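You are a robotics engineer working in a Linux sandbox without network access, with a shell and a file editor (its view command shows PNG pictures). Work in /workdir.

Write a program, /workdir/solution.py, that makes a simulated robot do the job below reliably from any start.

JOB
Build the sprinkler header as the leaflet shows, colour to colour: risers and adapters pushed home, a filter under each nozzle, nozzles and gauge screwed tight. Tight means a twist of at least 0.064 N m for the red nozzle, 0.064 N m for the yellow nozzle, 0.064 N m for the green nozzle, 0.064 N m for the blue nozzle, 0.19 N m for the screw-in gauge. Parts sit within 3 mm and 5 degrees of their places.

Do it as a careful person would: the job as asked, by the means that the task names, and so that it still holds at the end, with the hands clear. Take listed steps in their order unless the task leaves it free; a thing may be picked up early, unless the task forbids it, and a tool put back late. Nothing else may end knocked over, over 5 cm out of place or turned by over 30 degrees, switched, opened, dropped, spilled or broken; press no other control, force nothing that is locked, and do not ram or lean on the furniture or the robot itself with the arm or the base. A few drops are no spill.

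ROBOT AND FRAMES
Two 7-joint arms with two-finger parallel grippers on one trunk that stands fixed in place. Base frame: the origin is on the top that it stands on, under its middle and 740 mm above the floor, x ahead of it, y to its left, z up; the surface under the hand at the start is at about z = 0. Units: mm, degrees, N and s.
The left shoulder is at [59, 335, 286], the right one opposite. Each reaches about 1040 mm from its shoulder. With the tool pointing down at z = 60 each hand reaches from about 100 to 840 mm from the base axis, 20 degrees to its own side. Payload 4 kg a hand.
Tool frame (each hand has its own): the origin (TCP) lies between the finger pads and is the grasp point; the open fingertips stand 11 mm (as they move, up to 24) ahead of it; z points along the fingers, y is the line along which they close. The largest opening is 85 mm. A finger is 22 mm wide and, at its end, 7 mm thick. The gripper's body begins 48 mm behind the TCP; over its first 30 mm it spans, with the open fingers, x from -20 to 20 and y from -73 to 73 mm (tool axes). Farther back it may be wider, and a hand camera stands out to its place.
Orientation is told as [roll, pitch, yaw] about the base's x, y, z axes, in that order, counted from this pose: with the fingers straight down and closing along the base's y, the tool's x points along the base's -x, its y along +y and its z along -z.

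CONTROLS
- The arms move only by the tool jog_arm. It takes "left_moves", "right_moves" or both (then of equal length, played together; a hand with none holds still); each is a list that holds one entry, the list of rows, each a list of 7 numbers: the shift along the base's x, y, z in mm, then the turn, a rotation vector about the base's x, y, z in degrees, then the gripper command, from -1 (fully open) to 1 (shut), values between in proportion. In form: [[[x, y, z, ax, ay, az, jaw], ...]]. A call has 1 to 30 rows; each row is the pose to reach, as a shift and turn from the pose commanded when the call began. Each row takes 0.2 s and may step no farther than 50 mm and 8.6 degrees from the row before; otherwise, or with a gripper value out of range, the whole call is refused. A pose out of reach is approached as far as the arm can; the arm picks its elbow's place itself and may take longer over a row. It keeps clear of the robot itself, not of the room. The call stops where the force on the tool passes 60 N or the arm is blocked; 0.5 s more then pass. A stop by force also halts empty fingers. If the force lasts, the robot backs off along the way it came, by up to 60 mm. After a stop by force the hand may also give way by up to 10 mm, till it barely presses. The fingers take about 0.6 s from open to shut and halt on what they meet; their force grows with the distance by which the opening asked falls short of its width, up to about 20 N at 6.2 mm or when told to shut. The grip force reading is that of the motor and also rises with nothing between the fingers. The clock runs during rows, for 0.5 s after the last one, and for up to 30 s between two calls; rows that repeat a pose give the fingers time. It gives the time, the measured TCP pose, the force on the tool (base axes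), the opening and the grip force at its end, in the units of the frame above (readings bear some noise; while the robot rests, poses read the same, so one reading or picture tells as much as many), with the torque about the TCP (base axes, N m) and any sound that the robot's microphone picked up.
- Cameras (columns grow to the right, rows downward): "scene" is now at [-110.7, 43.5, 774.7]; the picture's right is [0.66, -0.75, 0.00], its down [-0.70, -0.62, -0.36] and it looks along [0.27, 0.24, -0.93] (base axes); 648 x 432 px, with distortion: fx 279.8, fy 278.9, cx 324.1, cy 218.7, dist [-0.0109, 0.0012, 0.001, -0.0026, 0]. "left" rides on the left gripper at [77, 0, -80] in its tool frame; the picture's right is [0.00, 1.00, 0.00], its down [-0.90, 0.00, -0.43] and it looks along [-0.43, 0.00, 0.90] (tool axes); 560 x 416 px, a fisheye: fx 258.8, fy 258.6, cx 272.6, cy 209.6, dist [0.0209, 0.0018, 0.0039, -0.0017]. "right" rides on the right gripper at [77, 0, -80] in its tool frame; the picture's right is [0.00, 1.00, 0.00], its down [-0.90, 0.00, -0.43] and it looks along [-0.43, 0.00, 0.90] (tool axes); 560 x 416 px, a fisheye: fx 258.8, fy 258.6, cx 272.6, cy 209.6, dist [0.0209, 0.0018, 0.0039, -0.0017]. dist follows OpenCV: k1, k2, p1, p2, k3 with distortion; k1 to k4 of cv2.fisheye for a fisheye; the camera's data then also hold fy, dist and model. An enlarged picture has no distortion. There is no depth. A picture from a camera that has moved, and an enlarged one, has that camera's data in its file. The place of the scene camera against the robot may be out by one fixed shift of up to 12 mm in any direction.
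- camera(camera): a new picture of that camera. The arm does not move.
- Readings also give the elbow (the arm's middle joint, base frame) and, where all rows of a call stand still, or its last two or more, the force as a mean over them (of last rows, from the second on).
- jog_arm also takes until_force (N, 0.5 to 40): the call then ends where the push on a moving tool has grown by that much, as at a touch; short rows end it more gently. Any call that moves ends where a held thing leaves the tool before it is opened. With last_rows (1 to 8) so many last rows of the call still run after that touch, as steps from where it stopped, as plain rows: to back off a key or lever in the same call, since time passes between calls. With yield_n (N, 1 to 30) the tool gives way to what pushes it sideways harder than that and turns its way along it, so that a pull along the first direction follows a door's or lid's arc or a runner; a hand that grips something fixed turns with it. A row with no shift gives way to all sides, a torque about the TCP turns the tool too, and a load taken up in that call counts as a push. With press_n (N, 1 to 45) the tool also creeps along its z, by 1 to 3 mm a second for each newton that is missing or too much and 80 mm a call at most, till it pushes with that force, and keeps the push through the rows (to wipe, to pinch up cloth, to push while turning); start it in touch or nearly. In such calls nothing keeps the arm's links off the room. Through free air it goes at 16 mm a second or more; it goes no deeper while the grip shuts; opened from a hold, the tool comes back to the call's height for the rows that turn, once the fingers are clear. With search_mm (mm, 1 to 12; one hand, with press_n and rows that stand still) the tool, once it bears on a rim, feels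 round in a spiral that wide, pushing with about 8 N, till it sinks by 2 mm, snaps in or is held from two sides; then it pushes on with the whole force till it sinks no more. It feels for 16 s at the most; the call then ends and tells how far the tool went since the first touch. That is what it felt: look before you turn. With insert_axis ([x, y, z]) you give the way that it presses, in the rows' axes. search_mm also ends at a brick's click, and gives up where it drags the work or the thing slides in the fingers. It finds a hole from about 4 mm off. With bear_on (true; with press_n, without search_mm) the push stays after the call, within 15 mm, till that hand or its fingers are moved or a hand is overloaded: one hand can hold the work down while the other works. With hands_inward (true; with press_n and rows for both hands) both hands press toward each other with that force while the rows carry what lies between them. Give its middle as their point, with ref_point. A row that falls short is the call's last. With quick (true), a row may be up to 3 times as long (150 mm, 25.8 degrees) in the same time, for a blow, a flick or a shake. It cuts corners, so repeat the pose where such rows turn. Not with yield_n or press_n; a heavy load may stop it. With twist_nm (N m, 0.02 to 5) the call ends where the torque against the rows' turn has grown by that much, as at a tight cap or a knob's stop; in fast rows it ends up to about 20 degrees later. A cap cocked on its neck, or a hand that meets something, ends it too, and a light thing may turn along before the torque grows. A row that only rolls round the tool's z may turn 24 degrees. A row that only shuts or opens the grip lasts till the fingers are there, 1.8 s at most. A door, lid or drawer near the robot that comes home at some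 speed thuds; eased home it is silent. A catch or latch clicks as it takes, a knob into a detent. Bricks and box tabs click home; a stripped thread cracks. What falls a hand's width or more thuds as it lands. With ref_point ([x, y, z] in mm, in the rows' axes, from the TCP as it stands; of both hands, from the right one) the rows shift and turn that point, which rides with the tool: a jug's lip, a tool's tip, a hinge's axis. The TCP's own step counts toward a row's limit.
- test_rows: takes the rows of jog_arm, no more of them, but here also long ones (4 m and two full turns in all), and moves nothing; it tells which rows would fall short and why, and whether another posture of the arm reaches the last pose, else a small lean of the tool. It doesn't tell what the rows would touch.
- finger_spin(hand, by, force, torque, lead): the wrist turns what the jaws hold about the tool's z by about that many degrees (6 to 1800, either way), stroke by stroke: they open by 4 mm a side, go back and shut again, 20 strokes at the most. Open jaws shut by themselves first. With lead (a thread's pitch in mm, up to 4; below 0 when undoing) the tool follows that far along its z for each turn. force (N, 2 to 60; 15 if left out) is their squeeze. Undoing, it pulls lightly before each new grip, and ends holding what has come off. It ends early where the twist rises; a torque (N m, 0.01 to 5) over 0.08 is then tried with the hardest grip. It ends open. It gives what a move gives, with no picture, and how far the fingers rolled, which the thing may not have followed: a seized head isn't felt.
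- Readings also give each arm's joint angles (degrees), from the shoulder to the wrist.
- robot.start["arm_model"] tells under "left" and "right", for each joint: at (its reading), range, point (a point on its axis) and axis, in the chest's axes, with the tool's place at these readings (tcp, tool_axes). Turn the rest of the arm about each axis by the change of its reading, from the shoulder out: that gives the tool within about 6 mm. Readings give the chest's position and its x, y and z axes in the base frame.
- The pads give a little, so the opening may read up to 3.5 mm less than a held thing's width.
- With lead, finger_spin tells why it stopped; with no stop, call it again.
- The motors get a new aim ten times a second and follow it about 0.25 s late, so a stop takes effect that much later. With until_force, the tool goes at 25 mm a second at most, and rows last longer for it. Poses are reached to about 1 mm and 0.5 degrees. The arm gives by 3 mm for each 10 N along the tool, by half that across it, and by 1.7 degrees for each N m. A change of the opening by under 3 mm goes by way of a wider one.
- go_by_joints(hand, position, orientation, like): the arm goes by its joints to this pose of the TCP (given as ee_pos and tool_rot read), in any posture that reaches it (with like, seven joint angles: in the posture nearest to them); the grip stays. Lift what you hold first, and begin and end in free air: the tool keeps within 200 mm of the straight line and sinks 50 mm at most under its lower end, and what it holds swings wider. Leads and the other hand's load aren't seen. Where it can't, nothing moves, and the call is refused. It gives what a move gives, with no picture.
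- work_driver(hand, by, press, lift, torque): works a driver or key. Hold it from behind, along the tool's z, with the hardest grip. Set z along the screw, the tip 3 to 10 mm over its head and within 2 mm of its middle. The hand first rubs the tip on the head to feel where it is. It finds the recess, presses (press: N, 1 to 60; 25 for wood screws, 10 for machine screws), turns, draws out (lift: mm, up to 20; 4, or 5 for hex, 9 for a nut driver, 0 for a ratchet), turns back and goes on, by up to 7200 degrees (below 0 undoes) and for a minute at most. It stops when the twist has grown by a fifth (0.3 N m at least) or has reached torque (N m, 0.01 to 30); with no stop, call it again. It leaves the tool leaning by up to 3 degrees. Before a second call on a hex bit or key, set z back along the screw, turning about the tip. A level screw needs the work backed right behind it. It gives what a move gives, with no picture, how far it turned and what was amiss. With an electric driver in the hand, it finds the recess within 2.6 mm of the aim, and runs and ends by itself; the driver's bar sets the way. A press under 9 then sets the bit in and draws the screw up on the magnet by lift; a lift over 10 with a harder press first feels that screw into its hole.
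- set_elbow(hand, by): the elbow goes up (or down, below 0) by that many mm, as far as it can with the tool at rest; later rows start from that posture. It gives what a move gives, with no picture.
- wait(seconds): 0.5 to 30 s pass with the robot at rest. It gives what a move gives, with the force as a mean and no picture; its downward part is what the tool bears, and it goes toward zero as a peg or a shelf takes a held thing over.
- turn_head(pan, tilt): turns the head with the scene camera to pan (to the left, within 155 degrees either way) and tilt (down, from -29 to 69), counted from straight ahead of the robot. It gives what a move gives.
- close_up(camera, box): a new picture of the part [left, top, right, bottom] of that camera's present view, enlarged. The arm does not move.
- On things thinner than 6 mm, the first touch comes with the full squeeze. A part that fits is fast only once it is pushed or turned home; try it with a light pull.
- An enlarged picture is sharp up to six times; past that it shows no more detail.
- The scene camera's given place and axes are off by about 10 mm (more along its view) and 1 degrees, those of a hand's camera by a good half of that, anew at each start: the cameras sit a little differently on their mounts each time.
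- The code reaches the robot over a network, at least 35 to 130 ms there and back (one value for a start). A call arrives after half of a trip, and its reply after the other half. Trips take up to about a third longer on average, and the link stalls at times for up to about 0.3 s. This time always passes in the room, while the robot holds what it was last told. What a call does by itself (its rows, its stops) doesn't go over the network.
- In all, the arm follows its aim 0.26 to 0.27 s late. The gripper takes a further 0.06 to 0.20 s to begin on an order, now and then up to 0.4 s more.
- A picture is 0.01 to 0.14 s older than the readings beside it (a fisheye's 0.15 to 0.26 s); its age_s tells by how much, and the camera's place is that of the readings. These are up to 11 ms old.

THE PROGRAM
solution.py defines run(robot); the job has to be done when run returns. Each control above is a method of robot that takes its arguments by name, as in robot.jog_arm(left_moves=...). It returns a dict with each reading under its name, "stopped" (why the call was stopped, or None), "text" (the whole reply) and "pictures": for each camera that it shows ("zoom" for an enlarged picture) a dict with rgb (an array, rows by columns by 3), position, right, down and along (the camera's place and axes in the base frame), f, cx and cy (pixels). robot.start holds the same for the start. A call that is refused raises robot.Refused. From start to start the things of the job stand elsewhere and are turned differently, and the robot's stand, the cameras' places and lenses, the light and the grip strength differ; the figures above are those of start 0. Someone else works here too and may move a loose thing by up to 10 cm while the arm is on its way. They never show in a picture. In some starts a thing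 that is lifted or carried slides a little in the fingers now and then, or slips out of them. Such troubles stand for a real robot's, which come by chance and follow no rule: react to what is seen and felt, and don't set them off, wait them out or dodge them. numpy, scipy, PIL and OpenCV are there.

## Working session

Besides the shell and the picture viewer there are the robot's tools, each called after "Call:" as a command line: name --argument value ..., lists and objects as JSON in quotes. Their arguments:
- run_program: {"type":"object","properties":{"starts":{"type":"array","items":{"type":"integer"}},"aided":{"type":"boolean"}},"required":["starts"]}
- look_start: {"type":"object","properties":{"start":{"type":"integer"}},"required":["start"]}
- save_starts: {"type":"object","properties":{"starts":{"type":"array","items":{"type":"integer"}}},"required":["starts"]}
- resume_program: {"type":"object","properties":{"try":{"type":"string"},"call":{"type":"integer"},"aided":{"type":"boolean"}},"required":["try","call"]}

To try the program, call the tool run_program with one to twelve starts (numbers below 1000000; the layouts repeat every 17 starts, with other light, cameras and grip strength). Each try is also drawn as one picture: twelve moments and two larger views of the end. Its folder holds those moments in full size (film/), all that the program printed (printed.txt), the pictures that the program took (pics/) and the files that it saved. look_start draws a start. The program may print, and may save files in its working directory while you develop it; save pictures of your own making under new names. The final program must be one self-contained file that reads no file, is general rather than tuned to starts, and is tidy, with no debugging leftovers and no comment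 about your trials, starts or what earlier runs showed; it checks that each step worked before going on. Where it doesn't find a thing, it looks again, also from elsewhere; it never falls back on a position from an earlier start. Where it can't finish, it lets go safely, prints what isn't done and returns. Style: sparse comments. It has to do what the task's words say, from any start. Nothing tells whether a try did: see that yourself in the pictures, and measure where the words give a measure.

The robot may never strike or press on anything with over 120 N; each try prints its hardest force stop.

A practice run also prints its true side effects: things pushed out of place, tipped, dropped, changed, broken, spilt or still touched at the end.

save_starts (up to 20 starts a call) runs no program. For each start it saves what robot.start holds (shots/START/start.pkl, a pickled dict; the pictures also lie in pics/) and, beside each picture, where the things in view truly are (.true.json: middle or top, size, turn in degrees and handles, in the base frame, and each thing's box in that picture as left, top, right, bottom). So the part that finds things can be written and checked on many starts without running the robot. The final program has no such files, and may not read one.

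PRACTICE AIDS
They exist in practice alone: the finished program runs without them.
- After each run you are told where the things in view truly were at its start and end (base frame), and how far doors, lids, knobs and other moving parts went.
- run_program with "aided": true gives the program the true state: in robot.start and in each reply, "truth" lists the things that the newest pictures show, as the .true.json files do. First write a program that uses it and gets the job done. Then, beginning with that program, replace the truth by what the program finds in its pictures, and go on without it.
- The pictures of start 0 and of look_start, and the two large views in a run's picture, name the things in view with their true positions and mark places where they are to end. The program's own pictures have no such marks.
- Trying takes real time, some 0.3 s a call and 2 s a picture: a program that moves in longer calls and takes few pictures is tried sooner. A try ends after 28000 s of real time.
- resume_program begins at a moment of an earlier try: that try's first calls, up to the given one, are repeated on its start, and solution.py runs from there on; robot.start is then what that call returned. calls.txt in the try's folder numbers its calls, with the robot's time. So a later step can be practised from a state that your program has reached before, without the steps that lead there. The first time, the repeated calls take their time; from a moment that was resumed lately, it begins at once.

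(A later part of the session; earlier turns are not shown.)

Call:
run_program --starts '[1700,1702,1704,1706,1708,1710,1712,1714]'

```text
start 1700: the program ran to its end; ended at 1936 s after 798 calls; force stops 0; side effects: none; picture: runs/030_start1700/film.png
truly, at the start (base frame, mm): filter screen middle [118.0, -56.0, 27.0], turned -98.0 degrees; filter screen middle [112.0, -101.0, 27.0], turned -98.0 degrees; filter screen middle [163.0, -62.0, 27.0], turned -98.0 degrees; filter screen middle [157.0, -107.0, 27.0], turned -98.0 degrees; red-collared riser middle [162.0, 523.0, 43.0], turned -59.0 degrees; red spray adapter middle [345.0, 270.0, 24.0], turned -81.0 degrees; red nozzle middle [101.0, 202.0, 13.0], turned -114.0 degrees; yellow-collared riser middle [183.0, 605.0, 52.0], turned -59.0 degrees; yellow spray adapter middle [213.0, 248.0, 24.0], turned -95.0 degrees; yellow nozzle middle [261.0, 277.0, 13.0], turned -97.0 degrees; green-collared riser middle [132.0, 575.0, 61.0], turned -59.0 degrees; green spray adapter middle [262.0, 383.0, 24.0], turned -115.0 degrees; green nozzle middle [332.0, 56.0, 13.0], turned -66.0 degrees; blue-collared riser middle [214.0, 554.0, 70.0], turned -59.0 degrees; blue spray adapter middle [161.0, 248.0, 24.0], turned -123.0 degrees; blue nozzle middle [226.0, 149.0, 13.0], turned -92.0 degrees
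truly, at the end (base frame, mm): filter screen middle [300.0, 230.0, 157.0], turned -101.0 degrees; filter screen middle [300.0, 90.0, 193.0], turned -40.0 degrees; filter screen middle [301.0, 300.0, 139.0], turned -110.0 degrees; red-collared riser middle [300.0, 300.0, 80.0], turned -53.0 degrees; red spray adapter middle [300.0, 300.0, 122.0], turned -75.0 degrees; red nozzle middle [301.0, 300.0, 149.0], turned 162.0 degrees; yellow-collared riser middle [300.0, 230.0, 89.0], turned 125.0 degrees; yellow spray adapter middle [300.0, 230.0, 140.0], turned -113.0 degrees; yellow nozzle middle [300.0, 230.0, 167.0], turned 175.0 degrees; green-collared riser middle [300.0, 160.0, 98.0], turned -60.0 degrees; green spray adapter middle [300.0, 159.0, 158.0], turned 161.0 degrees; green nozzle middle [300.0, 159.0, 185.0], turned -105.0 degrees; blue-collared riser middle [300.0, 90.0, 107.0], turned 105.0 degrees; blue spray adapter middle [300.0, 90.0, 176.0], turned -147.0 degrees; blue nozzle middle [300.0, 90.0, 203.0], turned 120.0 degrees; screw-in gauge middle [300.0, 370.0, 75.0], turned 64.0 degrees
The header is built.

start 1702: the program ran to its end; ended at 1929 s after 864 calls; force stops 0; side effects: none; picture: runs/030_start1702/film.png
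truly, at the start (base frame, mm): filter screen middle [189.0, -240.0, 27.0], turned -57.0 degrees; filter screen middle [214.0, -278.0, 27.0], turned -57.0 degrees; filter screen middle [227.0, -215.0, 27.0], turned -57.0 degrees; filter screen middle [252.0, -253.0, 27.0], turned -57.0 degrees; red-collared riser middle [211.0, 356.0, 43.0], turned -66.0 degrees; red spray adapter middle [93.0, 205.0, 24.0], turned -94.0 degrees; red nozzle middle [189.0, -60.0, 13.0], turned -90.0 degrees; yellow-collared riser middle [241.0, 435.0, 52.0], turned -66.0 degrees; yellow spray adapter middle [147.0, 116.0, 24.0], turned -120.0 degrees; yellow nozzle middle [291.0, 137.0, 13.0], turned -114.0 degrees; green-collared riser middle [186.0, 411.0, 61.0], turned -66.0 degrees; green spray adapter middle [294.0, 235.0, 24.0], turned -93.0 degrees; green nozzle middle [93.0, -72.0, 13.0], turned -65.0 degrees; blue-collared riser middle [266.0, 380.0, 70.0], turned -66.0 degrees; blue spray adapter middle [205.0, 102.0, 24.0], turned -81.0 degrees; blue nozzle middle [134.0, 41.0, 13.0], turned -104.0 degrees
truly, at the end (base frame, mm): red-collared riser middle [250.0, 150.0, 80.0], turned -14.0 degrees; red spray adapter middle [250.0, 150.0, 122.0], turned -136.0 degrees; red nozzle middle [250.0, 149.0, 149.0], turned -139.0 degrees; yellow-collared riser middle [250.0, 80.0, 89.0], turned -87.0 degrees; yellow spray adapter middle [250.0, 80.0, 140.0], turned -161.0 degrees; yellow nozzle middle [250.0, 80.0, 167.0], turned 125.0 degrees; green-collared riser middle [250.0, 10.0, 98.0], turned -49.0 degrees; green spray adapter middle [249.0, 10.0, 158.0], turned -70.0 degrees; green nozzle middle [249.0, 10.0, 185.0], turned 150.0 degrees; blue-collared riser middle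 [250.0, -60.0, 107.0], turned 144.0 degrees; blue spray adapter middle [250.0, -60.0, 176.0], turned -129.0 degrees; blue nozzle middle [250.0, -60.0, 203.0], turned 132.0 degrees; screw-in gauge middle [250.0, 220.0, 75.0], turned -42.0 degrees; valve bonnet middle [310.0, -580.0, 80.0], turned -90.0 degrees; locking ring middle [310.0, -580.0, 57.0], turned -90.0 degrees; valve leaflet middle [539.0, -580.0, 133.0], turned -90.0 degrees
Setback: the fingers missed the red nozzle.
Setback: the green nozzle is caught on the rim.
The header is built.

start 1704: the program ran to its end; ended at 2090 s after 916 calls; force stops 0; side effects: none; picture: runs/030_start1704/film.png
truly, at the start (base frame, mm): filter screen middle [147.0, -5.0, 27.0], turned -59.0 degrees; filter screen middle [171.0, -45.0, 27.0], turned -59.0 degrees; filter screen middle [187.0, 18.0, 27.0], turned -59.0 degrees; filter screen middle [210.0, -21.0, 27.0], turned -59.0 degrees; red-collared riser middle [253.0, 603.0, 43.0], turned -92.0 degrees; red spray adapter middle [266.0, 347.0, 24.0], turned -103.0 degrees; red nozzle middle [255.0, 216.0, 13.0], turned -104.0 degrees; yellow-collared riser middle [314.0, 661.0, 52.0], turned -92.0 degrees; yellow spray adapter middle [333.0, 274.0, 24.0], turned -96.0 degrees; yellow nozzle middle [163.0, 308.0, 13.0], turned -62.0 degrees; green-collared riser middle [255.0, 663.0, 61.0], turned -92.0 degrees; green spray adapter middle [120.0, 416.0, 24.0], turned -115.0 degrees; green nozzle middle [340.0, 142.0, 13.0], turned -72.0 degrees; blue-collared riser middle [313.0, 601.0, 70.0], turned -92.0 degrees; blue spray adapter middle [226.0, 407.0, 24.0], turned -128.0 degrees; blue nozzle middle [182.0, 229.0, 13.0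], turned -84.0 degrees
truly, at the end (base frame, mm): red-collared riser middle [300.0, 400.0, 80.0], turned -91.0 degrees; red spray adapter middle [300.0, 399.0, 122.0], turned -137.0 degrees; red nozzle middle [299.0, 399.0, 149.0], turned 106.0 degrees; yellow-collared riser middle [300.0, 330.0, 89.0], turned -97.0 degrees; yellow spray adapter middle [300.0, 329.0, 140.0], turned -112.0 degrees; yellow nozzle middle [300.0, 329.0, 167.0], turned -164.0 degrees; green-collared riser middle [300.0, 260.0, 98.0], turned -93.0 degrees; green spray adapter middle [300.0, 259.0, 158.0], turned -142.0 degrees; green nozzle middle [300.0, 259.0, 185.0], turned 180.0 degrees; blue-collared riser middle [300.0, 190.0, 107.0], turned -143.0 degrees; blue spray adapter middle [300.0, 190.0, 176.0], turned -148.0 degrees; blue nozzle middle [300.0, 190.0, 203.0], turned 107.0 degrees; screw-in gauge middle [300.0, 470.0, 75.0], turned 118.0 degrees; valve bonnet middle [360.0, -330.0, 80.0], turned -90.0 degrees; locking ring middle [360.0, -330.0, 57.0], turned -90.0 degrees; riser block middle [283.0, 632.0, 13.0], turned -92.0 degrees
Setback: the green adapter is caught on the rim.
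The header is built.

start 1706: the program ran to its end; ended at 1909 s after 819 calls; force stops 0; side effects: none; picture: runs/030_start1706/film.png
truly, at the start (base frame, mm): filter screen middle [184.0, -205.0, 27.0], turned -94.0 degrees; filter screen middle [180.0, -251.0, 27.0], turned -94.0 degrees; filter screen middle [230.0, -209.0, 27.0], turned -94.0 degrees; filter screen middle [226.0, -255.0, 27.0], turned -94.0 degrees; red-collared riser middle [274.0, 397.0, 43.0], turned -95.0 degrees; red spray adapter middle [111.0, 239.0, 24.0], turned -99.0 degrees; red nozzle middle [219.0, -92.0, 13.0], turned -126.0 degrees; yellow-collared riser middle [339.0, 451.0, 52.0], turned -95.0 degrees; yellow spray adapter middle [124.0, 98.0, 24.0], turned -92.0 degrees; yellow nozzle middle [214.0, 71.0, 13.0], turned -55.0 degrees; green-collared riser middle [280.0, 457.0, 61.0], turned -95.0 degrees; green spray adapter middle [80.0, 159.0, 24.0], turned -118.0 degrees; green nozzle middle [125.0, -148.0, 13.0], turned -101.0 degrees; blue-collared riser middle [334.0, 391.0, 70.0], turned -95.0 degrees; blue spray adapter middle [186.0, 173.0, 24.0], turned -70.0 degrees; blue nozzle middle [154.0, 45.0, 13.0], turned -60.0 degrees
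truly, at the end (base frame, mm): red-collared riser middle [250.0, 150.0, 80.0], turned -151.0 degrees; red spray adapter middle [250.0, 150.0, 122.0], turned -155.0 degrees; red nozzle middle [250.0, 149.0, 149.0], turned 109.0 degrees; yellow-collared riser middle [250.0, 80.0, 89.0], turned -171.0 degrees; yellow spray adapter middle [250.0, 79.0, 140.0], turned -106.0 degrees; yellow nozzle middle [250.0, 79.0, 167.0], turned -94.0 degrees; green-collared riser middle [250.0, 10.0, 98.0], turned -105.0 degrees; green spray adapter middle [250.0, 9.0, 158.0], turned -136.0 degrees; green nozzle middle [250.0, 9.0, 185.0], turned -170.0 degrees; blue-collared riser middle [250.0, -60.0, 107.0], turned -98.0 degrees; blue spray adapter middle [249.0, -61.0, 176.0], turned -80.0 degrees; blue nozzle middle [249.0, -61.0, 203.0], turned 173.0 degrees; screw-in gauge middle [250.0, 220.0, 75.0], turned 65.0 degrees; valve bonnet middle [310.0, -580.0, 80.0], turned -90.0 degrees; locking ring middle [310.0, -580.0, 57.0], turned -90.0 degrees; valve leaflet middle [538.0, -580.0, 133.0], turned -90.0 degrees
The header is built.

start 1708: the program ran to its end; ended at 1856 s after 806 calls; force stops 0; side effects: none; picture: runs/030_start1708/film.png
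truly, at the start (base frame, mm): filter screen middle [247.0, -198.0, 27.0], turned -103.0 degrees; filter screen middle [237.0, -243.0, 27.0], turned -103.0 degrees; filter screen middle [292.0, -209.0, 27.0], turned -103.0 degrees; filter screen middle [282.0, -253.0, 27.0], turned -103.0 degrees; red-collared riser middle [158.0, 412.0, 43.0], turned -99.0 degrees; red spray adapter middle [111.0, 114.0, 24.0], turned -51.0 degrees; red nozzle middle [191.0, -52.0, 13.0], turned -72.0 degrees; yellow-collared riser middle [227.0, 462.0, 52.0], turned -99.0 degrees; yellow spray adapter middle [214.0, 124.0, 24.0], turned -83.0 degrees; yellow nozzle middle [165.0, 48.0, 13.0], turned -112.0 degrees; green-collared riser middle [168.0, 471.0, 61.0], turned -99.0 degrees; green spray adapter middle [215.0, 300.0, 24.0], turned -97.0 degrees; green nozzle middle [41.0, -94.0, 13.0], turned -71.0 degrees; blue-collared riser middle [217.0, 403.0, 70.0], turned -99.0 degrees; blue spray adapter middle [216.0, 214.0, 24.0], turned -102.0 degrees; blue nozzle middle [290.0, 21.0, 13.0], turned -52.0 degrees
truly, at the end (base frame, mm): red-collared riser middle [250.0, 150.0, 80.0], turned -136.0 degrees; red spray adapter middle [250.0, 149.0, 122.0], turned -68.0 degrees; red nozzle middle [250.0, 149.0, 149.0], turned -157.0 degrees; yellow-collared riser middle [250.0, 80.0, 89.0], turned -90.0 degrees; yellow spray adapter middle [250.0, 79.0, 140.0], turned -101.0 degrees; yellow nozzle middle [250.0, 79.0, 167.0], turned -122.0 degrees; green-collared riser middle [250.0, 10.0, 98.0], turned -108.0 degrees; green spray adapter middle [249.0, 10.0, 158.0], turned -107.0 degrees; green nozzle middle [249.0, 10.0, 185.0], turned 115.0 degrees; blue-collared riser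 middle [250.0, -60.0, 107.0], turned -104.0 degrees; blue spray adapter middle [250.0, -61.0, 176.0], turned -145.0 degrees; blue nozzle middle [250.0, -61.0, 203.0], turned 162.0 degrees; screw-in gauge middle [250.0, 220.0, 75.0], turned 57.0 degrees; valve bonnet middle [310.0, -580.0, 80.0], turned -90.0 degrees; locking ring middle [310.0, -580.0, 57.0], turned -90.0 degrees; valve leaflet middle [539.0, -580.0, 133.0], turned -90.0 degrees
The header is built.

start 1710: the program ran to its end; ended at 1987 s after 841 calls; force stops 0; side effects: none; picture: runs/030_start1710/film.png
truly, at the start (base frame, mm): filter screen middle [114.0, -149.0, 27.0], turned -96.0 degrees; filter screen middle [110.0, -195.0, 27.0], turned -96.0 degrees; filter screen middle [160.0, -154.0, 27.0], turned -96.0 degrees; filter screen middle [156.0, -199.0, 27.0], turned -96.0 degrees; red-collared riser middle [197.0, 464.0, 43.0], turned -87.0 degrees; red spray adapter middle [69.0, 180.0, 24.0], turned -78.0 degrees; red nozzle middle [113.0, -16.0, 13.0], turned -96.0 degrees; yellow-collared riser middle [254.0, 528.0, 52.0], turned -87.0 degrees; yellow spray adapter middle [214.0, 50.0, 24.0], turned -64.0 degrees; yellow nozzle middle [164.0, 210.0, 13.0], turned -51.0 degrees; green-collared riser middle [194.0, 524.0, 61.0], turned -87.0 degrees; green spray adapter middle [100.0, 240.0, 24.0], turned -86.0 degrees; green nozzle middle [98.0, 53.0, 13.0], turned -58.0 degrees; blue-collared riser middle [257.0, 468.0, 70.0], turned -87.0 degrees; blue spray adapter middle [208.0, 301.0, 24.0], turned -67.0 degrees; blue nozzle middle [204.0, -10.0, 13.0], turned -93.0 degrees
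truly, at the end (base frame, mm): red-collared riser middle [250.0, 200.0, 80.0], turned -88.0 degrees; red spray adapter middle [250.0, 200.0, 122.0], turned -100.0 degrees; red nozzle middle [251.0, 200.0, 149.0], turned 169.0 degrees; yellow-collared riser middle [250.0, 130.0, 89.0], turned -149.0 degrees; yellow spray adapter middle [250.0, 130.0, 140.0], turned -37.0 degrees; yellow nozzle middle [250.0, 130.0, 167.0], turned -83.0 degrees; green-collared riser middle [250.0, 60.0, 98.0], turned 80.0 degrees; green spray adapter middle [250.0, 59.0, 158.0], turned -21.0 degrees; green nozzle middle [251.0, 59.0, 185.0], turned 167.0 degrees; blue-collared riser middle [250.0, -10.0, 107.0], turned 82.0 degrees; blue spray adapter middle [250.0, -11.0, 176.0], turned -125.0 degrees; blue nozzle middle [250.0, -11.0, 203.0], turned -134.0 degrees; screw-in gauge middle [250.0, 270.0, 75.0], turned 55.0 degrees; valve bonnet middle [310.0, -530.0, 80.0], turned -90.0 degrees; locking ring middle [310.0, -530.0, 57.0], turned -90.0 degrees; valve leaflet middle [538.0, -530.0, 133.0], turned -90.0 degrees
Setback: the yellow adapter has been moved.
Setback: the blue adapter is not as it was.
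The header is built.

start 1712: the program ran to its end; ended at 2259 s after 925 calls; force stops 0; side effects: none; picture: runs/030_start1712/film.png
truly, at the start (base frame, mm): filter screen middle [110.0, -27.0, 27.0], turned -87.0 degrees; filter screen middle [112.0, -73.0, 27.0], turned -87.0 degrees; filter screen middle [156.0, -25.0, 27.0], turned -87.0 degrees; filter screen middle [158.0, -71.0, 27.0], turned -87.0 degrees; red-collared riser middle [95.0, 570.0, 43.0], turned -99.0 degrees; red spray adapter middle [158.0, 414.0, 24.0], turned -101.0 degrees; red nozzle middle [277.0, 149.0, 13.0], turned -124.0 degrees; yellow-collared riser middle [163.0, 620.0, 52.0], turned -99.0 degrees; yellow spray adapter middle [218.0, 324.0, 24.0], turned -123.0 degrees; yellow nozzle middle [214.0, 251.0, 13.0], turned -103.0 degrees; green-collared riser middle [104.0, 629.0, 61.0], turned -99.0 degrees; green spray adapter middle [278.0, 512.0, 24.0], turned -82.0 degrees; green nozzle middle [129.0, 80.0, 13.0], turned -127.0 degrees; blue-collared riser middle [154.0, 561.0, 70.0], turned -99.0 degrees; blue spray adapter middle [148.0, 347.0, 24.0], turned -113.0 degrees; blue nozzle middle [117.0, 212.0, 13.0], turned -121.0 degrees
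truly, at the end (base frame, mm): filter screen middle [250.0, 279.0, 157.0], turned -87.0 degrees; red-collared riser middle [250.0, 350.0, 80.0], turned -174.0 degrees; red spray adapter middle [250.0, 350.0, 122.0], turned -101.0 degrees; red nozzle middle [250.0, 349.0, 149.0], turned 142.0 degrees; yellow-collared riser middle [250.0, 280.0, 89.0], turned -129.0 degrees; yellow spray adapter middle [250.0, 279.0, 140.0], turned -139.0 degrees; yellow nozzle middle [250.0, 279.0, 167.0], turned -27.0 degrees; green-collared riser middle [250.0, 210.0, 98.0], turned 176.0 degrees; green spray adapter middle [250.0, 209.0, 158.0], turned -97.0 degrees; green nozzle middle [250.0, 209.0, 185.0], turned 154.0 degrees; blue-collared riser middle [250.0, 140.0, 107.0], turned 145.0 degrees; blue spray adapter middle [251.0, 140.0, 176.0], turned -92.0 degrees; blue nozzle middle [251.0, 140.0, 203.0], turned 147.0 degrees; screw-in gauge middle [250.0, 420.0, 75.0], turned -80.0 degrees; valve bonnet middle [310.0, -380.0, 80.0], turned -90.0 degrees; locking ring middle [310.0, -380.0, 57.0], turned -90.0 degrees
Setback: the red adapter has been moved.
The header is built.

start 1714: the program ran to its end; ended at 1839 s after 794 calls; force stops 0; side effects: none; picture: runs/030_start1714/film.png
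truly, at the start (base frame, mm): filter screen middle [296.0, -509.0, 27.0], turned -120.0 degrees; filter screen middle [273.0, -549.0, 27.0], turned -120.0 degrees; filter screen middle [336.0, -532.0, 27.0], turned -120.0 degrees; filter screen middle [312.0, -572.0, 27.0], turned -120.0 degrees; red-collared riser middle [72.0, 94.0, 43.0], turned -101.0 degrees; red spray adapter middle [219.0, -175.0, 24.0], turned -128.0 degrees; red nozzle middle [70.0, -251.0, 13.0], turned -101.0 degrees; yellow-collared riser middle [142.0, 142.0, 52.0], turned -101.0 degrees; yellow spray adapter middle [278.0, -254.0, 24.0], turned -97.0 degrees; yellow nozzle middle [143.0, -235.0, 13.0], turned -81.0 degrees; green-collared riser middle [83.0, 153.0, 61.0], turned -101.0 degrees; green spray adapter middle [90.0, -63.0, 24.0], turned -129.0 degrees; green nozzle middle [293.0, -318.0, 13.0], turned -111.0 degrees; blue-collared riser middle [131.0, 83.0, 70.0], turned -101.0 degrees; blue spray adapter middle [169.0, -94.0, 24.0], turned -92.0 degrees; blue nozzle middle [153.0, -192.0, 13.0], turned -84.0 degrees
truly, at the end (base frame, mm): filter screen middle [251.0, -360.0, 193.0], turned -136.0 degrees; filter screen middle [250.0, -290.0, 175.0], turned -67.0 degrees; red-collared riser middle [250.0, -150.0, 80.0], turned -99.0 degrees; red spray adapter middle [250.0, -150.0, 122.0], turned -111.0 degrees; red nozzle middle [250.0, -150.0, 149.0], turned 48.0 degrees; yellow-collared riser middle [250.0, -220.0, 89.0], turned -132.0 degrees; yellow spray adapter middle [250.0, -220.0, 140.0], turned -131.0 degrees; yellow nozzle middle [250.0, -220.0, 167.0], turned 90.0 degrees; green-collared riser middle [250.0, -290.0, 98.0], turned -137.0 degrees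; green spray adapter middle [250.0, -290.0, 158.0], turned -69.0 degrees; green nozzle middle [249.0, -290.0, 185.0], turned 101.0 degrees; blue-collared riser middle [250.0, -360.0, 107.0], turned -149.0 degrees; blue spray adapter middle [251.0, -360.0, 176.0], turned 103.0 degrees; blue nozzle middle [251.0, -360.0, 203.0], turned 61.0 degrees; screw-in gauge middle [250.0, -80.0, 75.0], turned -147.0 degrees; valve bonnet middle [310.0, -880.0, 80.0], turned -90.0 degrees
The header is built.
```

View /workdir/runs/030_start1710/film.png

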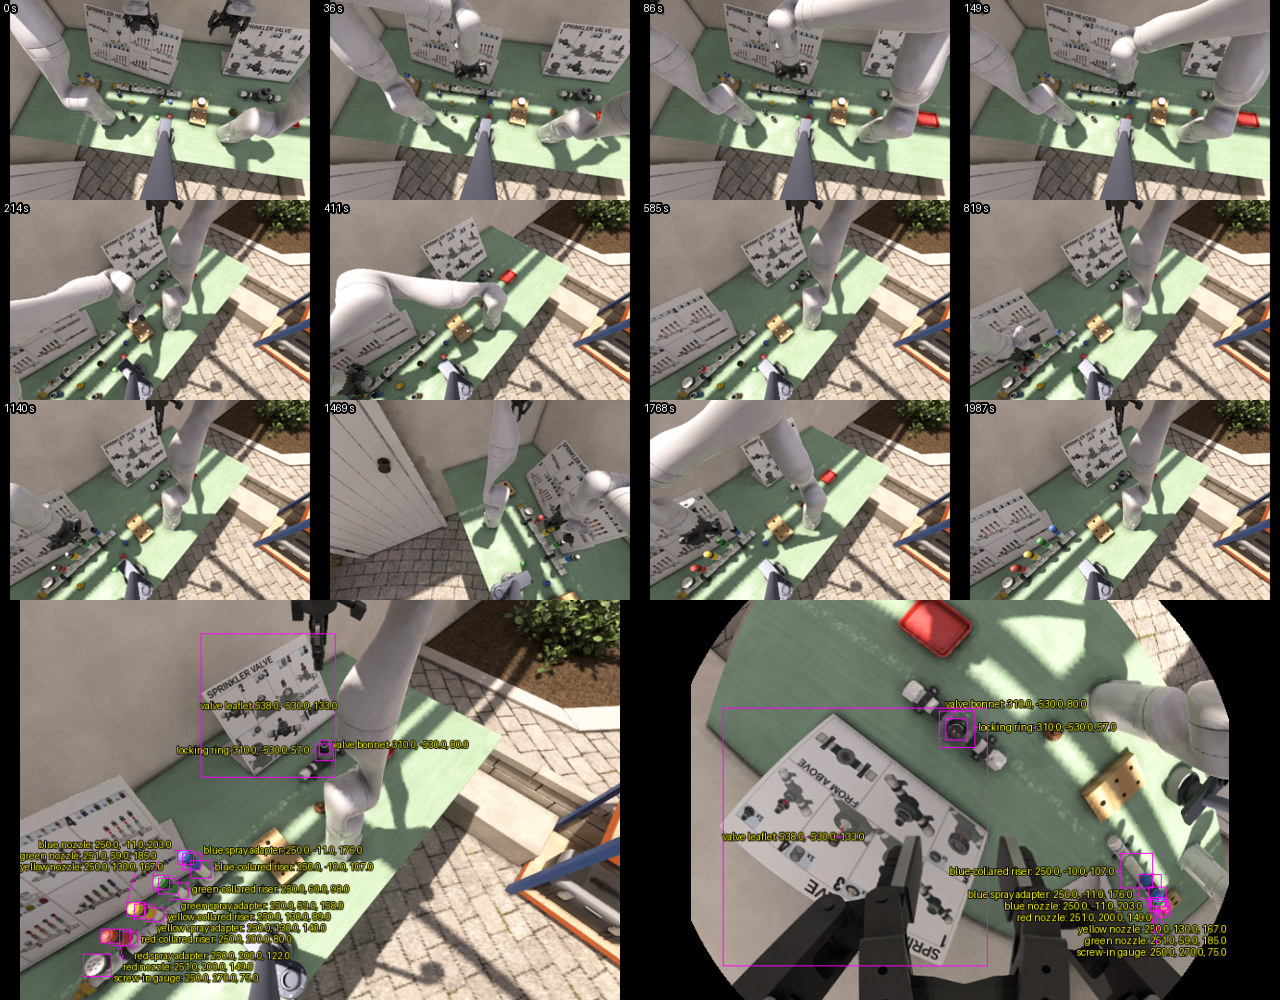

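```bash
cd /workdir; cp solution.py dev/solution_030.py; for s in 1700 1702 1704 1706 1708 1710 1712 1714; do echo == $s; cat runs/030_start$s/printed.txt; done; ls runs/030_start1710; head -20 runs/030_start1710/calls.txt
```

```text
== 1700
The header is built.
== 1702
Setback: the fingers missed the red nozzle.
Setback: the green nozzle is caught on the rim.
The header is built.
== 1704
Setback: the green adapter is caught on the rim.
The header is built.
== 1706
The header is built.
== 1708
The header is built.
== 1710
Setback: the yellow adapter has been moved.
Setback: the blue adapter is not as it was.
The header is built.
== 1712
Setback: the red adapter has been moved.
The header is built.
== 1714
The header is built.
calls.txt
film
film.png
pics
printed.txt
solution.py
1 0.1 s camera
2 0.2 s camera
3 0.4 s camera
4 4.0 s go_by_joints
5 5.1 s jog_arm
6 8.1 s go_by_joints
7 9.5 s jog_arm
8 9.6 s camera
9 12.3 s go_by_joints
10 12.4 s camera
11 14.5 s go_by_joints
12 15.8 s jog_arm
13 15.9 s camera
14 16.3 s close_up
15 16.4 s close_up
16 16.5 s close_up
17 16.6 s close_up
18 19.1 s go_by_joints
19 19.2 s camera
20 19.5 s close_up
```

```bash
cd /workdir; cmp solution.py dev/solution_030.py && cmp solution.py runs/030_start1710/solution.py && echo same; ls runs | tail -10
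```

```text
same
029_start33
029_start48
030_start1700
030_start1702
030_start1704
030_start1706
030_start1708
030_start1710
030_start1712
030_start1714
```

Call:
run_program --starts '[1701,1703,1705,1707,1709,1711,1713,1715,1716]'

```text
start 1701: the program ran to its end; ended at 2136 s after 924 calls; force stops 0; side effects: none; picture: runs/031_start1701/film.png
truly, at the start (base frame, mm): filter screen middle [230.0, -262.0, 27.0], turned -62.0 degrees; filter screen middle [251.0, -303.0, 27.0], turned -62.0 degrees; filter screen middle [270.0, -240.0, 27.0], turned -62.0 degrees; filter screen middle [292.0, -281.0, 27.0], turned -62.0 degrees; red-collared riser middle [295.0, 337.0, 43.0], turned -100.0 degrees; red spray adapter middle [58.0, 154.0, 24.0], turned -69.0 degrees; red nozzle middle [126.0, -57.0, 13.0], turned -52.0 degrees; yellow-collared riser middle [364.0, 386.0, 52.0], turned -100.0 degrees; yellow spray adapter middle [210.0, 2.0, 24.0], turned -71.0 degrees; yellow nozzle middle [195.0, 169.0, 13.0], turned -96.0 degrees; green-collared riser middle [305.0, 396.0, 61.0], turned -100.0 degrees; green spray adapter middle [150.0, 216.0, 24.0], turned -112.0 degrees; green nozzle middle [188.0, -88.0, 13.0], turned -93.0 degrees; blue-collared riser middle [354.0, 327.0, 70.0], turned -100.0 degrees; blue spray adapter middle [91.0, 100.0, 24.0], turned -99.0 degrees; blue nozzle middle [100.0, 25.0, 13.0], turned -66.0 degrees
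truly, at the end (base frame, mm): red-collared riser middle [250.0, 150.0, 80.0], turned -138.0 degrees; red spray adapter middle [250.0, 150.0, 122.0], turned -104.0 degrees; red nozzle middle [250.0, 150.0, 149.0], turned 171.0 degrees; yellow-collared riser middle [250.0, 80.0, 89.0], turned 157.0 degrees; yellow spray adapter middle [250.0, 80.0, 140.0], turned -76.0 degrees; yellow nozzle middle [251.0, 80.0, 167.0], turned 83.0 degrees; green-collared riser middle [250.0, 10.0, 98.0], turned -170.0 degrees; green spray adapter middle [250.0, 9.0, 158.0], turned -171.0 degrees; green nozzle middle [250.0, 9.0, 185.0], turned 143.0 degrees; blue-collared riser middle [250.0, -60.0, 107.0], turned -8.0 degrees; blue spray adapter middle [250.0, -61.0, 176.0], turned -112.0 degrees; blue nozzle middle [250.0, -61.0, 203.0], turned 172.0 degrees; screw-in gauge middle [250.0, 220.0, 75.0], turned 82.0 degrees; valve bonnet middle [310.0, -580.0, 80.0], turned -90.0 degrees; locking ring middle [310.0, -580.0, 57.0], turned -90.0 degrees; valve leaflet middle [538.0, -580.0, 133.0], turned -90.0 degrees
Setback: the left arm did not arrive (stopped (left hand): the held thing left the tool; the commanded pose is now the measured one).
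The header is built.

start 1703: the program ran to its end; ended at 2611 s after 1077 calls; force stops 0; side effects: none; picture: runs/031_start1703/film.png
truly, at the start (base frame, mm): filter screen middle [104.0, -22.0, 27.0], turned -86.0 degrees; filter screen middle [107.0, -68.0, 27.0], turned -86.0 degrees; filter screen middle [150.0, -19.0, 27.0], turned -86.0 degrees; filter screen middle [153.0, -65.0, 27.0], turned -86.0 degrees; red-collared riser middle [137.0, 564.0, 43.0], turned -76.0 degrees; red spray adapter middle [286.0, 467.0, 24.0], turned -101.0 degrees; red nozzle middle [57.0, 222.0, 13.0], turned -90.0 degrees; yellow-collared riser middle [180.0, 637.0, 52.0], turned -76.0 degrees; yellow spray adapter middle [213.0, 325.0, 24.0], turned -117.0 degrees; yellow nozzle middle [208.0, 186.0, 13.0], turned -120.0 degrees; green-collared riser middle [122.0, 622.0, 61.0], turned -76.0 degrees; green spray adapter middle [158.0, 456.0, 24.0], turned -87.0 degrees; green nozzle middle [279.0, 17.0, 13.0], turned -126.0 degrees; blue-collared riser middle [195.0, 579.0, 70.0], turned -76.0 degrees; blue spray adapter middle [120.0, 396.0, 24.0], turned -71.0 degrees; blue nozzle middle [125.0, 175.0, 13.0], turned -94.0 degrees
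truly, at the end (base frame, mm): filter screen middle [250.0, 140.0, 193.0], turned -29.0 degrees; red-collared riser middle [250.0, 350.0, 80.0], turned -61.0 degrees; red spray adapter middle [250.0, 350.0, 122.0], turned -113.0 degrees; red nozzle middle [250.0, 350.0, 149.0], turned 164.0 degrees; yellow-collared riser middle [250.0, 280.0, 89.0], turned -151.0 degrees; yellow spray adapter middle [250.0, 280.0, 140.0], turned -139.0 degrees; yellow nozzle middle [250.0, 280.0, 167.0], turned 54.0 degrees; green-collared riser middle [250.0, 210.0, 98.0], turned -161.0 degrees; green spray adapter middle [250.0, 209.0, 158.0], turned -93.0 degrees; green nozzle middle [250.0, 209.0, 185.0], turned 104.0 degrees; blue-collared riser middle [250.0, 140.0, 107.0], turned 64.0 degrees; blue spray adapter middle [250.0, 140.0, 176.0], turned 174.0 degrees; blue nozzle middle [250.0, 140.0, 203.0], turned 123.0 degrees; screw-in gauge middle [250.0, 420.0, 75.0], turned -79.0 degrees; valve bonnet middle [310.0, -380.0, 80.0], turned -90.0 degrees; locking ring middle [310.0, -380.0, 57.0], turned -90.0 degrees
Setback: the left arm stopped on its way (stopped in row 4 (left hand): the held thing left the tool; the commanded pose is now the measured one).
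Setback: the filter has been moved.
Setback: the filter is not as it was.
The header is built.

start 1705: the program ran to its end; ended at 2042 s after 896 calls; force stops 0; side effects: none; picture: runs/031_start1705/film.png
truly, at the start (base frame, mm): filter screen middle [305.0, 96.0, 27.0], turned -115.0 degrees; filter screen middle [286.0, 54.0, 27.0], turned -115.0 degrees; filter screen middle [347.0, 77.0, 27.0], turned -115.0 degrees; filter screen middle [328.0, 35.0, 27.0], turned -115.0 degrees; red-collared riser middle [161.0, 649.0, 43.0], turned -102.0 degrees; red spray adapter middle [331.0, 370.0, 24.0], turned -123.0 degrees; red nozzle middle [261.0, 189.0, 13.0], turned -66.0 degrees; yellow-collared riser middle [232.0, 695.0, 52.0], turned -102.0 degrees; yellow spray adapter middle [270.0, 318.0, 24.0], turned -89.0 degrees; yellow nozzle middle [183.0, 374.0, 13.0], turned -112.0 degrees; green-collared riser middle [173.0, 707.0, 61.0], turned -102.0 degrees; green spray adapter middle [89.0, 426.0, 24.0], turned -65.0 degrees; green nozzle middle [147.0, 182.0, 13.0], turned -103.0 degrees; blue-collared riser middle [219.0, 636.0, 70.0], turned -102.0 degrees; blue spray adapter middle [232.0, 412.0, 24.0], turned -65.0 degrees; blue nozzle middle [344.0, 172.0, 13.0], turned -72.0 degrees
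truly, at the end (base frame, mm): red-collared riser middle [300.0, 400.0, 80.0], turned -107.0 degrees; red spray adapter middle [301.0, 400.0, 122.0], turned -146.0 degrees; red nozzle middle [301.0, 400.0, 149.0], turned -117.0 degrees; yellow-collared riser middle [300.0, 330.0, 89.0], turned -113.0 degrees; yellow spray adapter middle [301.0, 330.0, 140.0], turned -138.0 degrees; yellow nozzle middle [301.0, 330.0, 167.0], turned -173.0 degrees; green-collared riser middle [300.0, 260.0, 98.0], turned 83.0 degrees; green spray adapter middle [300.0, 259.0, 158.0], turned -57.0 degrees; green nozzle middle [300.0, 259.0, 185.0], turned 135.0 degrees; blue-collared riser middle [300.0, 190.0, 107.0], turned 76.0 degrees; blue spray adapter middle [300.0, 191.0, 176.0], turned -77.0 degrees; blue nozzle middle [300.0, 191.0, 203.0], turned -75.0 degrees; screw-in gauge middle [300.0, 470.0, 75.0], turned -20.0 degrees; valve bonnet middle [360.0, -330.0, 80.0], turned -90.0 degrees; locking ring middle [360.0, -330.0, 57.0], turned -90.0 degrees; riser block middle [196.0, 672.0, 13.0], turned -102.0 degrees
Setback: the fingers missed the yellow nozzle.
The header is built.

start 1707: the program ran to its end; ended at 2037 s after 911 calls; force stops 0; side effects: none; picture: runs/031_start1707/film.png
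truly, at the start (base frame, mm): filter screen middle [164.0, -345.0, 27.0], turned -81.0 degrees; filter screen middle [171.0, -390.0, 27.0], turned -81.0 degrees; filter screen middle [209.0, -338.0, 27.0], turned -81.0 degrees; filter screen middle [216.0, -383.0, 27.0], turned -81.0 degrees; red-collared riser middle [164.0, 283.0, 43.0], turned -98.0 degrees; red spray adapter middle [72.0, 71.0, 24.0], turned -104.0 degrees; red nozzle middle [97.0, -152.0, 13.0], turned -80.0 degrees; yellow-collared riser middle [231.0, 335.0, 52.0], turned -98.0 degrees; yellow spray adapter middle [201.0, 124.0, 24.0], turned -105.0 degrees; yellow nozzle middle [211.0, 13.0, 13.0], turned -59.0 degrees; green-collared riser middle [172.0, 343.0, 61.0], turned -98.0 degrees; green spray adapter middle [124.0, 166.0, 24.0], turned -103.0 degrees; green nozzle middle [69.0, -99.0, 13.0], turned -117.0 degrees; blue-collared riser middle [224.0, 276.0, 70.0], turned -98.0 degrees; blue spray adapter middle [137.0, 114.0, 24.0], turned -100.0 degrees; blue nozzle middle [133.0, -70.0, 13.0], turned -117.0 degrees
truly, at the end (base frame, mm): red-collared riser middle [250.0, 50.0, 80.0], turned -81.0 degrees; red spray adapter middle [249.0, 50.0, 122.0], turned -120.0 degrees; red nozzle middle [249.0, 50.0, 149.0], turned 121.0 degrees; yellow-collared riser middle [250.0, -20.0, 89.0], turned -124.0 degrees; yellow spray adapter middle [250.0, -20.0, 140.0], turned -136.0 degrees; yellow nozzle middle [250.0, -20.0, 167.0], turned -174.0 degrees; green-collared riser middle [250.0, -90.0, 98.0], turned -60.0 degrees; green spray adapter middle [250.0, -90.0, 158.0], turned -119.0 degrees; green nozzle middle [251.0, -90.0, 185.0], turned 114.0 degrees; blue-collared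 riser middle [250.0, -160.0, 107.0], turned -138.0 degrees; blue spray adapter middle [250.0, -160.0, 176.0], turned -118.0 degrees; blue nozzle middle [250.0, -160.0, 203.0], turned 94.0 degrees; screw-in gauge middle [250.0, 120.0, 75.0], turned 21.0 degrees; valve bonnet middle [310.0, -680.0, 80.0], turned -90.0 degrees; locking ring middle [310.0, -680.0, 57.0], turned -90.0 degrees; torn diaphragm middle [190.0, -530.0, 13.0], turned -90.0 degrees
Setback: the yellow adapter has slipped out.
Setback: the right arm stopped on its way (stopped in row 5 (right hand): the held thing left the tool; the commanded pose is now the measured one).
The header is built.

start 1709: the program ran to its end; ended at 1884 s after 828 calls; force stops 0; side effects: none; picture: runs/031_start1709/film.png
truly, at the start (base frame, mm): filter screen middle [246.0, -229.0, 27.0], turned -102.0 degrees; filter screen middle [236.0, -274.0, 27.0], turned -102.0 degrees; filter screen middle [290.0, -239.0, 27.0], turned -102.0 degrees; filter screen middle [281.0, -284.0, 27.0], turned -102.0 degrees; red-collared riser middle [177.0, 430.0, 43.0], turned -121.0 degrees; red spray adapter middle [81.0, 169.0, 24.0], turned -71.0 degrees; red nozzle middle [284.0, 19.0, 13.0], turned -86.0 degrees; yellow-collared riser middle [259.0, 451.0, 52.0], turned -121.0 degrees; yellow spray adapter middle [285.0, 88.0, 24.0], turned -74.0 degrees; yellow nozzle middle [130.0, 106.0, 13.0], turned -67.0 degrees; green-collared riser middle [208.0, 481.0, 61.0], turned -121.0 degrees; green spray adapter middle [170.0, 263.0, 24.0], turned -107.0 degrees; green nozzle middle [266.0, -150.0, 13.0], turned -108.0 degrees; blue-collared riser middle [228.0, 399.0, 70.0], turned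 -121.0 degrees; blue spray adapter middle [190.0, 156.0, 24.0], turned -73.0 degrees; blue nozzle middle [170.0, -42.0, 13.0], turned -69.0 degrees
truly, at the end (base frame, mm): red-collared riser middle [250.0, 150.0, 80.0], turned -146.0 degrees; red spray adapter middle [250.0, 150.0, 122.0], turned -83.0 degrees; red nozzle middle [250.0, 150.0, 149.0], turned 124.0 degrees; yellow-collared riser middle [250.0, 80.0, 89.0], turned -163.0 degrees; yellow spray adapter middle [250.0, 79.0, 140.0], turned -79.0 degrees; yellow nozzle middle [250.0, 79.0, 167.0], turned 137.0 degrees; green-collared riser middle [250.0, 10.0, 98.0], turned -142.0 degrees; green spray adapter middle [249.0, 10.0, 158.0], turned -111.0 degrees; green nozzle middle [249.0, 10.0, 185.0], turned 134.0 degrees; blue-collared riser middle [250.0, -60.0, 107.0], turned -127.0 degrees; blue spray adapter middle [250.0, -60.0, 176.0], turned -99.0 degrees; blue nozzle middle [249.0, -61.0, 203.0], turned -148.0 degrees; screw-in gauge middle [250.0, 220.0, 75.0], turned -100.0 degrees; valve bonnet middle [310.0, -580.0, 80.0], turned -90.0 degrees; locking ring middle [310.0, -580.0, 57.0], turned -90.0 degrees; valve leaflet middle [538.0, -580.0, 133.0], turned -90.0 degrees
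The header is built.

start 1711: the program ran to its end; ended at 1755 s after 760 calls; force stops 0; side effects: none; picture: runs/031_start1711/film.png
truly, at the start (base frame, mm): filter screen middle [202.0, -213.0, 27.0], turned -97.0 degrees; filter screen middle [196.0, -258.0, 27.0], turned -97.0 degrees; filter screen middle [248.0, -218.0, 27.0], turned -97.0 degrees; filter screen middle [242.0, -264.0, 27.0], turned -97.0 degrees; red-collared riser middle [233.0, 337.0, 43.0], turned -86.0 degrees; red spray adapter middle [207.0, 263.0, 24.0], turned -93.0 degrees; red nozzle middle [108.0, -40.0, 13.0], turned -69.0 degrees; yellow-collared riser middle [288.0, 401.0, 52.0], turned -86.0 degrees; yellow spray adapter middle [296.0, 222.0, 24.0], turned -98.0 degrees; yellow nozzle middle [112.0, 41.0, 13.0], turned -110.0 degrees; green-collared riser middle [228.0, 397.0, 61.0], turned -86.0 degrees; green spray adapter middle [49.0, 158.0, 24.0], turned -91.0 degrees; green nozzle middle [62.0, -65.0, 13.0], turned -93.0 degrees; blue-collared riser middle [293.0, 341.0, 70.0], turned -86.0 degrees; blue spray adapter middle [128.0, 138.0, 24.0], turned -61.0 degrees; blue nozzle middle [192.0, 117.0, 13.0], turned -84.0 degrees
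truly, at the end (base frame, mm): red-collared riser middle [250.0, 150.0, 80.0], turned -41.0 degrees; red spray adapter middle [250.0, 150.0, 122.0], turned -90.0 degrees; red nozzle middle [250.0, 150.0, 149.0], turned -150.0 degrees; yellow-collared riser middle [250.0, 80.0, 89.0], turned -156.0 degrees; yellow spray adapter middle [251.0, 80.0, 140.0], turned -88.0 degrees; yellow nozzle middle [251.0, 80.0, 167.0], turned 124.0 degrees; green-collared riser middle [250.0, 10.0, 98.0], turned -92.0 degrees; green spray adapter middle [249.0, 10.0, 158.0], turned -107.0 degrees; green nozzle middle [249.0, 10.0, 185.0], turned 112.0 degrees; blue-collared riser middle [250.0, -60.0, 107.0], turned 143.0 degrees; blue spray adapter middle [249.0, -60.0, 176.0], turned -126.0 degrees; blue nozzle middle [249.0, -60.0, 203.0], turned 76.0 degrees; screw-in gauge middle [250.0, 220.0, 75.0], turned -107.0 degrees; valve bonnet middle [310.0, -580.0, 80.0], turned -90.0 degrees; locking ring middle [310.0, -580.0, 57.0], turned -90.0 degrees; valve leaflet middle [538.0, -580.0, 133.0], turned -90.0 degrees
The header is built.

start 1713: the program ran to its end; ended at 1780 s after 791 calls; force stops 0; side effects: none; picture: runs/031_start1713/film.png
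truly, at the start (base frame, mm): filter screen middle [230.0, -239.0, 27.0], turned -67.0 degrees; filter screen middle [248.0, -281.0, 27.0], turned -67.0 degrees; filter screen middle [272.0, -221.0, 27.0], turned -67.0 degrees; filter screen middle [290.0, -263.0, 27.0], turned -67.0 degrees; red-collared riser middle [258.0, 390.0, 43.0], turned -109.0 degrees; red spray adapter middle [214.0, 210.0, 24.0], turned -113.0 degrees; red nozzle middle [50.0, 63.0, 13.0], turned -88.0 degrees; yellow-collared riser middle [334.0, 428.0, 52.0], turned -109.0 degrees; yellow spray adapter middle [294.0, 173.0, 24.0], turned -114.0 degrees; yellow nozzle middle [205.0, 135.0, 13.0], turned -82.0 degrees; green-collared riser middle [277.0, 447.0, 61.0], turned -109.0 degrees; green spray adapter middle [53.0, 218.0, 24.0], turned -55.0 degrees; green nozzle middle [89.0, -29.0, 13.0], turned -84.0 degrees; blue-collared riser middle [315.0, 371.0, 70.0], turned -109.0 degrees; blue spray adapter middle [158.0, 173.0, 24.0], turned -111.0 degrees; blue nozzle middle [194.0, -55.0, 13.0], turned -128.0 degrees
truly, at the end (base frame, mm): red-collared riser middle [250.0, 150.0, 80.0], turned -165.0 degrees; red spray adapter middle [250.0, 150.0, 122.0], turned -143.0 degrees; red nozzle middle [250.0, 150.0, 149.0], turned 158.0 degrees; yellow-collared riser middle [250.0, 80.0, 89.0], turned 110.0 degrees; yellow spray adapter middle [250.0, 79.0, 140.0], turned -114.0 degrees; yellow nozzle middle [250.0, 79.0, 167.0], turned 109.0 degrees; green-collared riser middle [250.0, 10.0, 98.0], turned 80.0 degrees; green spray adapter middle [250.0, 9.0, 158.0], turned -104.0 degrees; green nozzle middle [250.0, 9.0, 185.0], turned -150.0 degrees; blue-collared riser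 middle [250.0, -60.0, 107.0], turned -114.0 degrees; blue spray adapter middle [250.0, -60.0, 176.0], turned -150.0 degrees; blue nozzle middle [250.0, -60.0, 203.0], turned 177.0 degrees; screw-in gauge middle [250.0, 220.0, 75.0], turned 90.0 degrees; valve bonnet middle [310.0, -580.0, 80.0], turned -90.0 degrees; locking ring middle [310.0, -580.0, 57.0], turned -90.0 degrees; valve leaflet middle [538.0, -580.0, 133.0], turned -90.0 degrees
Setback: the fingers missed the green nozzle.
The header is built.

start 1715: the program ran to its end; ended at 1880 s after 829 calls; force stops 0; side effects: none; picture: runs/031_start1715/film.png
truly, at the start (base frame, mm): filter screen middle [210.0, -436.0, 27.0], turned -85.0 degrees; filter screen middle [214.0, -482.0, 27.0], turned -85.0 degrees; filter screen middle [256.0, -432.0, 27.0], turned -85.0 degrees; filter screen middle [260.0, -478.0, 27.0], turned -85.0 degrees; red-collared riser middle [202.0, 240.0, 43.0], turned -126.0 degrees; red spray adapter middle [167.0, 33.0, 24.0], turned -98.0 degrees; red nozzle middle [86.0, -212.0, 13.0], turned -102.0 degrees; yellow-collared riser middle [286.0, 253.0, 52.0], turned -126.0 degrees; yellow spray adapter middle [302.0, -179.0, 24.0], turned -65.0 degrees; yellow nozzle middle [176.0, -145.0, 13.0], turned -90.0 degrees; green-collared riser middle [238.0, 289.0, 61.0], turned -126.0 degrees; green spray adapter middle [119.0, 109.0, 24.0], turned -65.0 degrees; green nozzle middle [223.0, -346.0, 13.0], turned -98.0 degrees; blue-collared riser middle [251.0, 205.0, 70.0], turned -126.0 degrees; blue spray adapter middle [103.0, -76.0, 24.0], turned -98.0 degrees; blue nozzle middle [168.0, -264.0, 13.0], turned -120.0 degrees
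truly, at the end (base frame, mm): red-collared riser middle [250.0, -50.0, 80.0], turned -102.0 degrees; red spray adapter middle [250.0, -50.0, 122.0], turned -145.0 degrees; red nozzle middle [251.0, -50.0, 149.0], turned 133.0 degrees; yellow-collared riser middle [250.0, -120.0, 89.0], turned -90.0 degrees; yellow spray adapter middle [250.0, -120.0, 140.0], turned -77.0 degrees; yellow nozzle middle [250.0, -121.0, 167.0], turned -156.0 degrees; green-collared riser middle [250.0, -190.0, 98.0], turned -117.0 degrees; green spray adapter middle [250.0, -190.0, 158.0], turned -84.0 degrees; green nozzle middle [250.0, -190.0, 185.0], turned 127.0 degrees; blue-collared riser middle [250.0, -260.0, 107.0], turned 135.0 degrees; blue spray adapter middle [249.0, -260.0, 176.0], turned -42.0 degrees; blue nozzle middle [249.0, -261.0, 203.0], turned 124.0 degrees; screw-in gauge middle [250.0, 20.0, 75.0], turned 110.0 degrees; valve bonnet middle [310.0, -780.0, 80.0], turned -90.0 degrees; locking ring middle [310.0, -780.0, 57.0], turned -90.0 degrees; filter block middle [263.0, -454.0, 17.0], turned -86.0 degrees
The header is built.

start 1716: the program ran to its end; ended at 2104 s after 904 calls; force stops 0; side effects: none; picture: runs/031_start1716/film.png
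truly, at the start (base frame, mm): filter screen middle [138.0, 67.0, 27.0], turned -87.0 degrees; filter screen middle [141.0, 21.0, 27.0], turned -87.0 degrees; filter screen middle [184.0, 70.0, 27.0], turned -87.0 degrees; filter screen middle [187.0, 24.0, 27.0], turned -87.0 degrees; red-collared riser middle [74.0, 678.0, 43.0], turned -99.0 degrees; red spray adapter middle [107.0, 542.0, 24.0], turned -109.0 degrees; red nozzle middle [292.0, 300.0, 13.0], turned -100.0 degrees; yellow-collared riser middle [142.0, 728.0, 52.0], turned -99.0 degrees; yellow spray adapter middle [182.0, 405.0, 24.0], turned -115.0 degrees; yellow nozzle middle [205.0, 350.0, 13.0], turned -98.0 degrees; green-collared riser middle [83.0, 738.0, 61.0], turned -99.0 degrees; green spray adapter middle [162.0, 535.0, 24.0], turned -115.0 degrees; green nozzle middle [208.0, 194.0, 13.0], turned -78.0 degrees; blue-collared riser middle [133.0, 669.0, 70.0], turned -99.0 degrees; blue spray adapter middle [154.0, 477.0, 24.0], turned -58.0 degrees; blue nozzle middle [208.0, 291.0, 13.0], turned -98.0 degrees
truly, at the end (base frame, mm): red-collared riser middle [250.0, 450.0, 80.0], turned -129.0 degrees; red spray adapter middle [251.0, 450.0, 122.0], turned -118.0 degrees; red nozzle middle [251.0, 450.0, 149.0], turned -129.0 degrees; yellow-collared riser middle [250.0, 380.0, 89.0], turned -139.0 degrees; yellow spray adapter middle [251.0, 379.0, 140.0], turned -173.0 degrees; yellow nozzle middle [251.0, 379.0, 167.0], turned 32.0 degrees; green-collared riser middle [250.0, 310.0, 98.0], turned -130.0 degrees; green spray adapter middle [251.0, 310.0, 158.0], turned -165.0 degrees; green nozzle middle [251.0, 310.0, 185.0], turned 179.0 degrees; blue-collared riser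 middle [250.0, 240.0, 107.0], turned 85.0 degrees; blue spray adapter middle [250.0, 241.0, 176.0], turned -59.0 degrees; blue nozzle middle [250.0, 241.0, 203.0], turned 162.0 degrees; screw-in gauge middle [250.0, 520.0, 75.0], turned -124.0 degrees; valve bonnet middle [310.0, -280.0, 80.0], turned -90.0 degrees; locking ring middle [310.0, -280.0, 57.0], turned -90.0 degrees; scrap tray middle [190.0, -430.0, 11.0], turned -90.0 degrees
Setback: the fingers missed the yellow nozzle.
The header is built.
```

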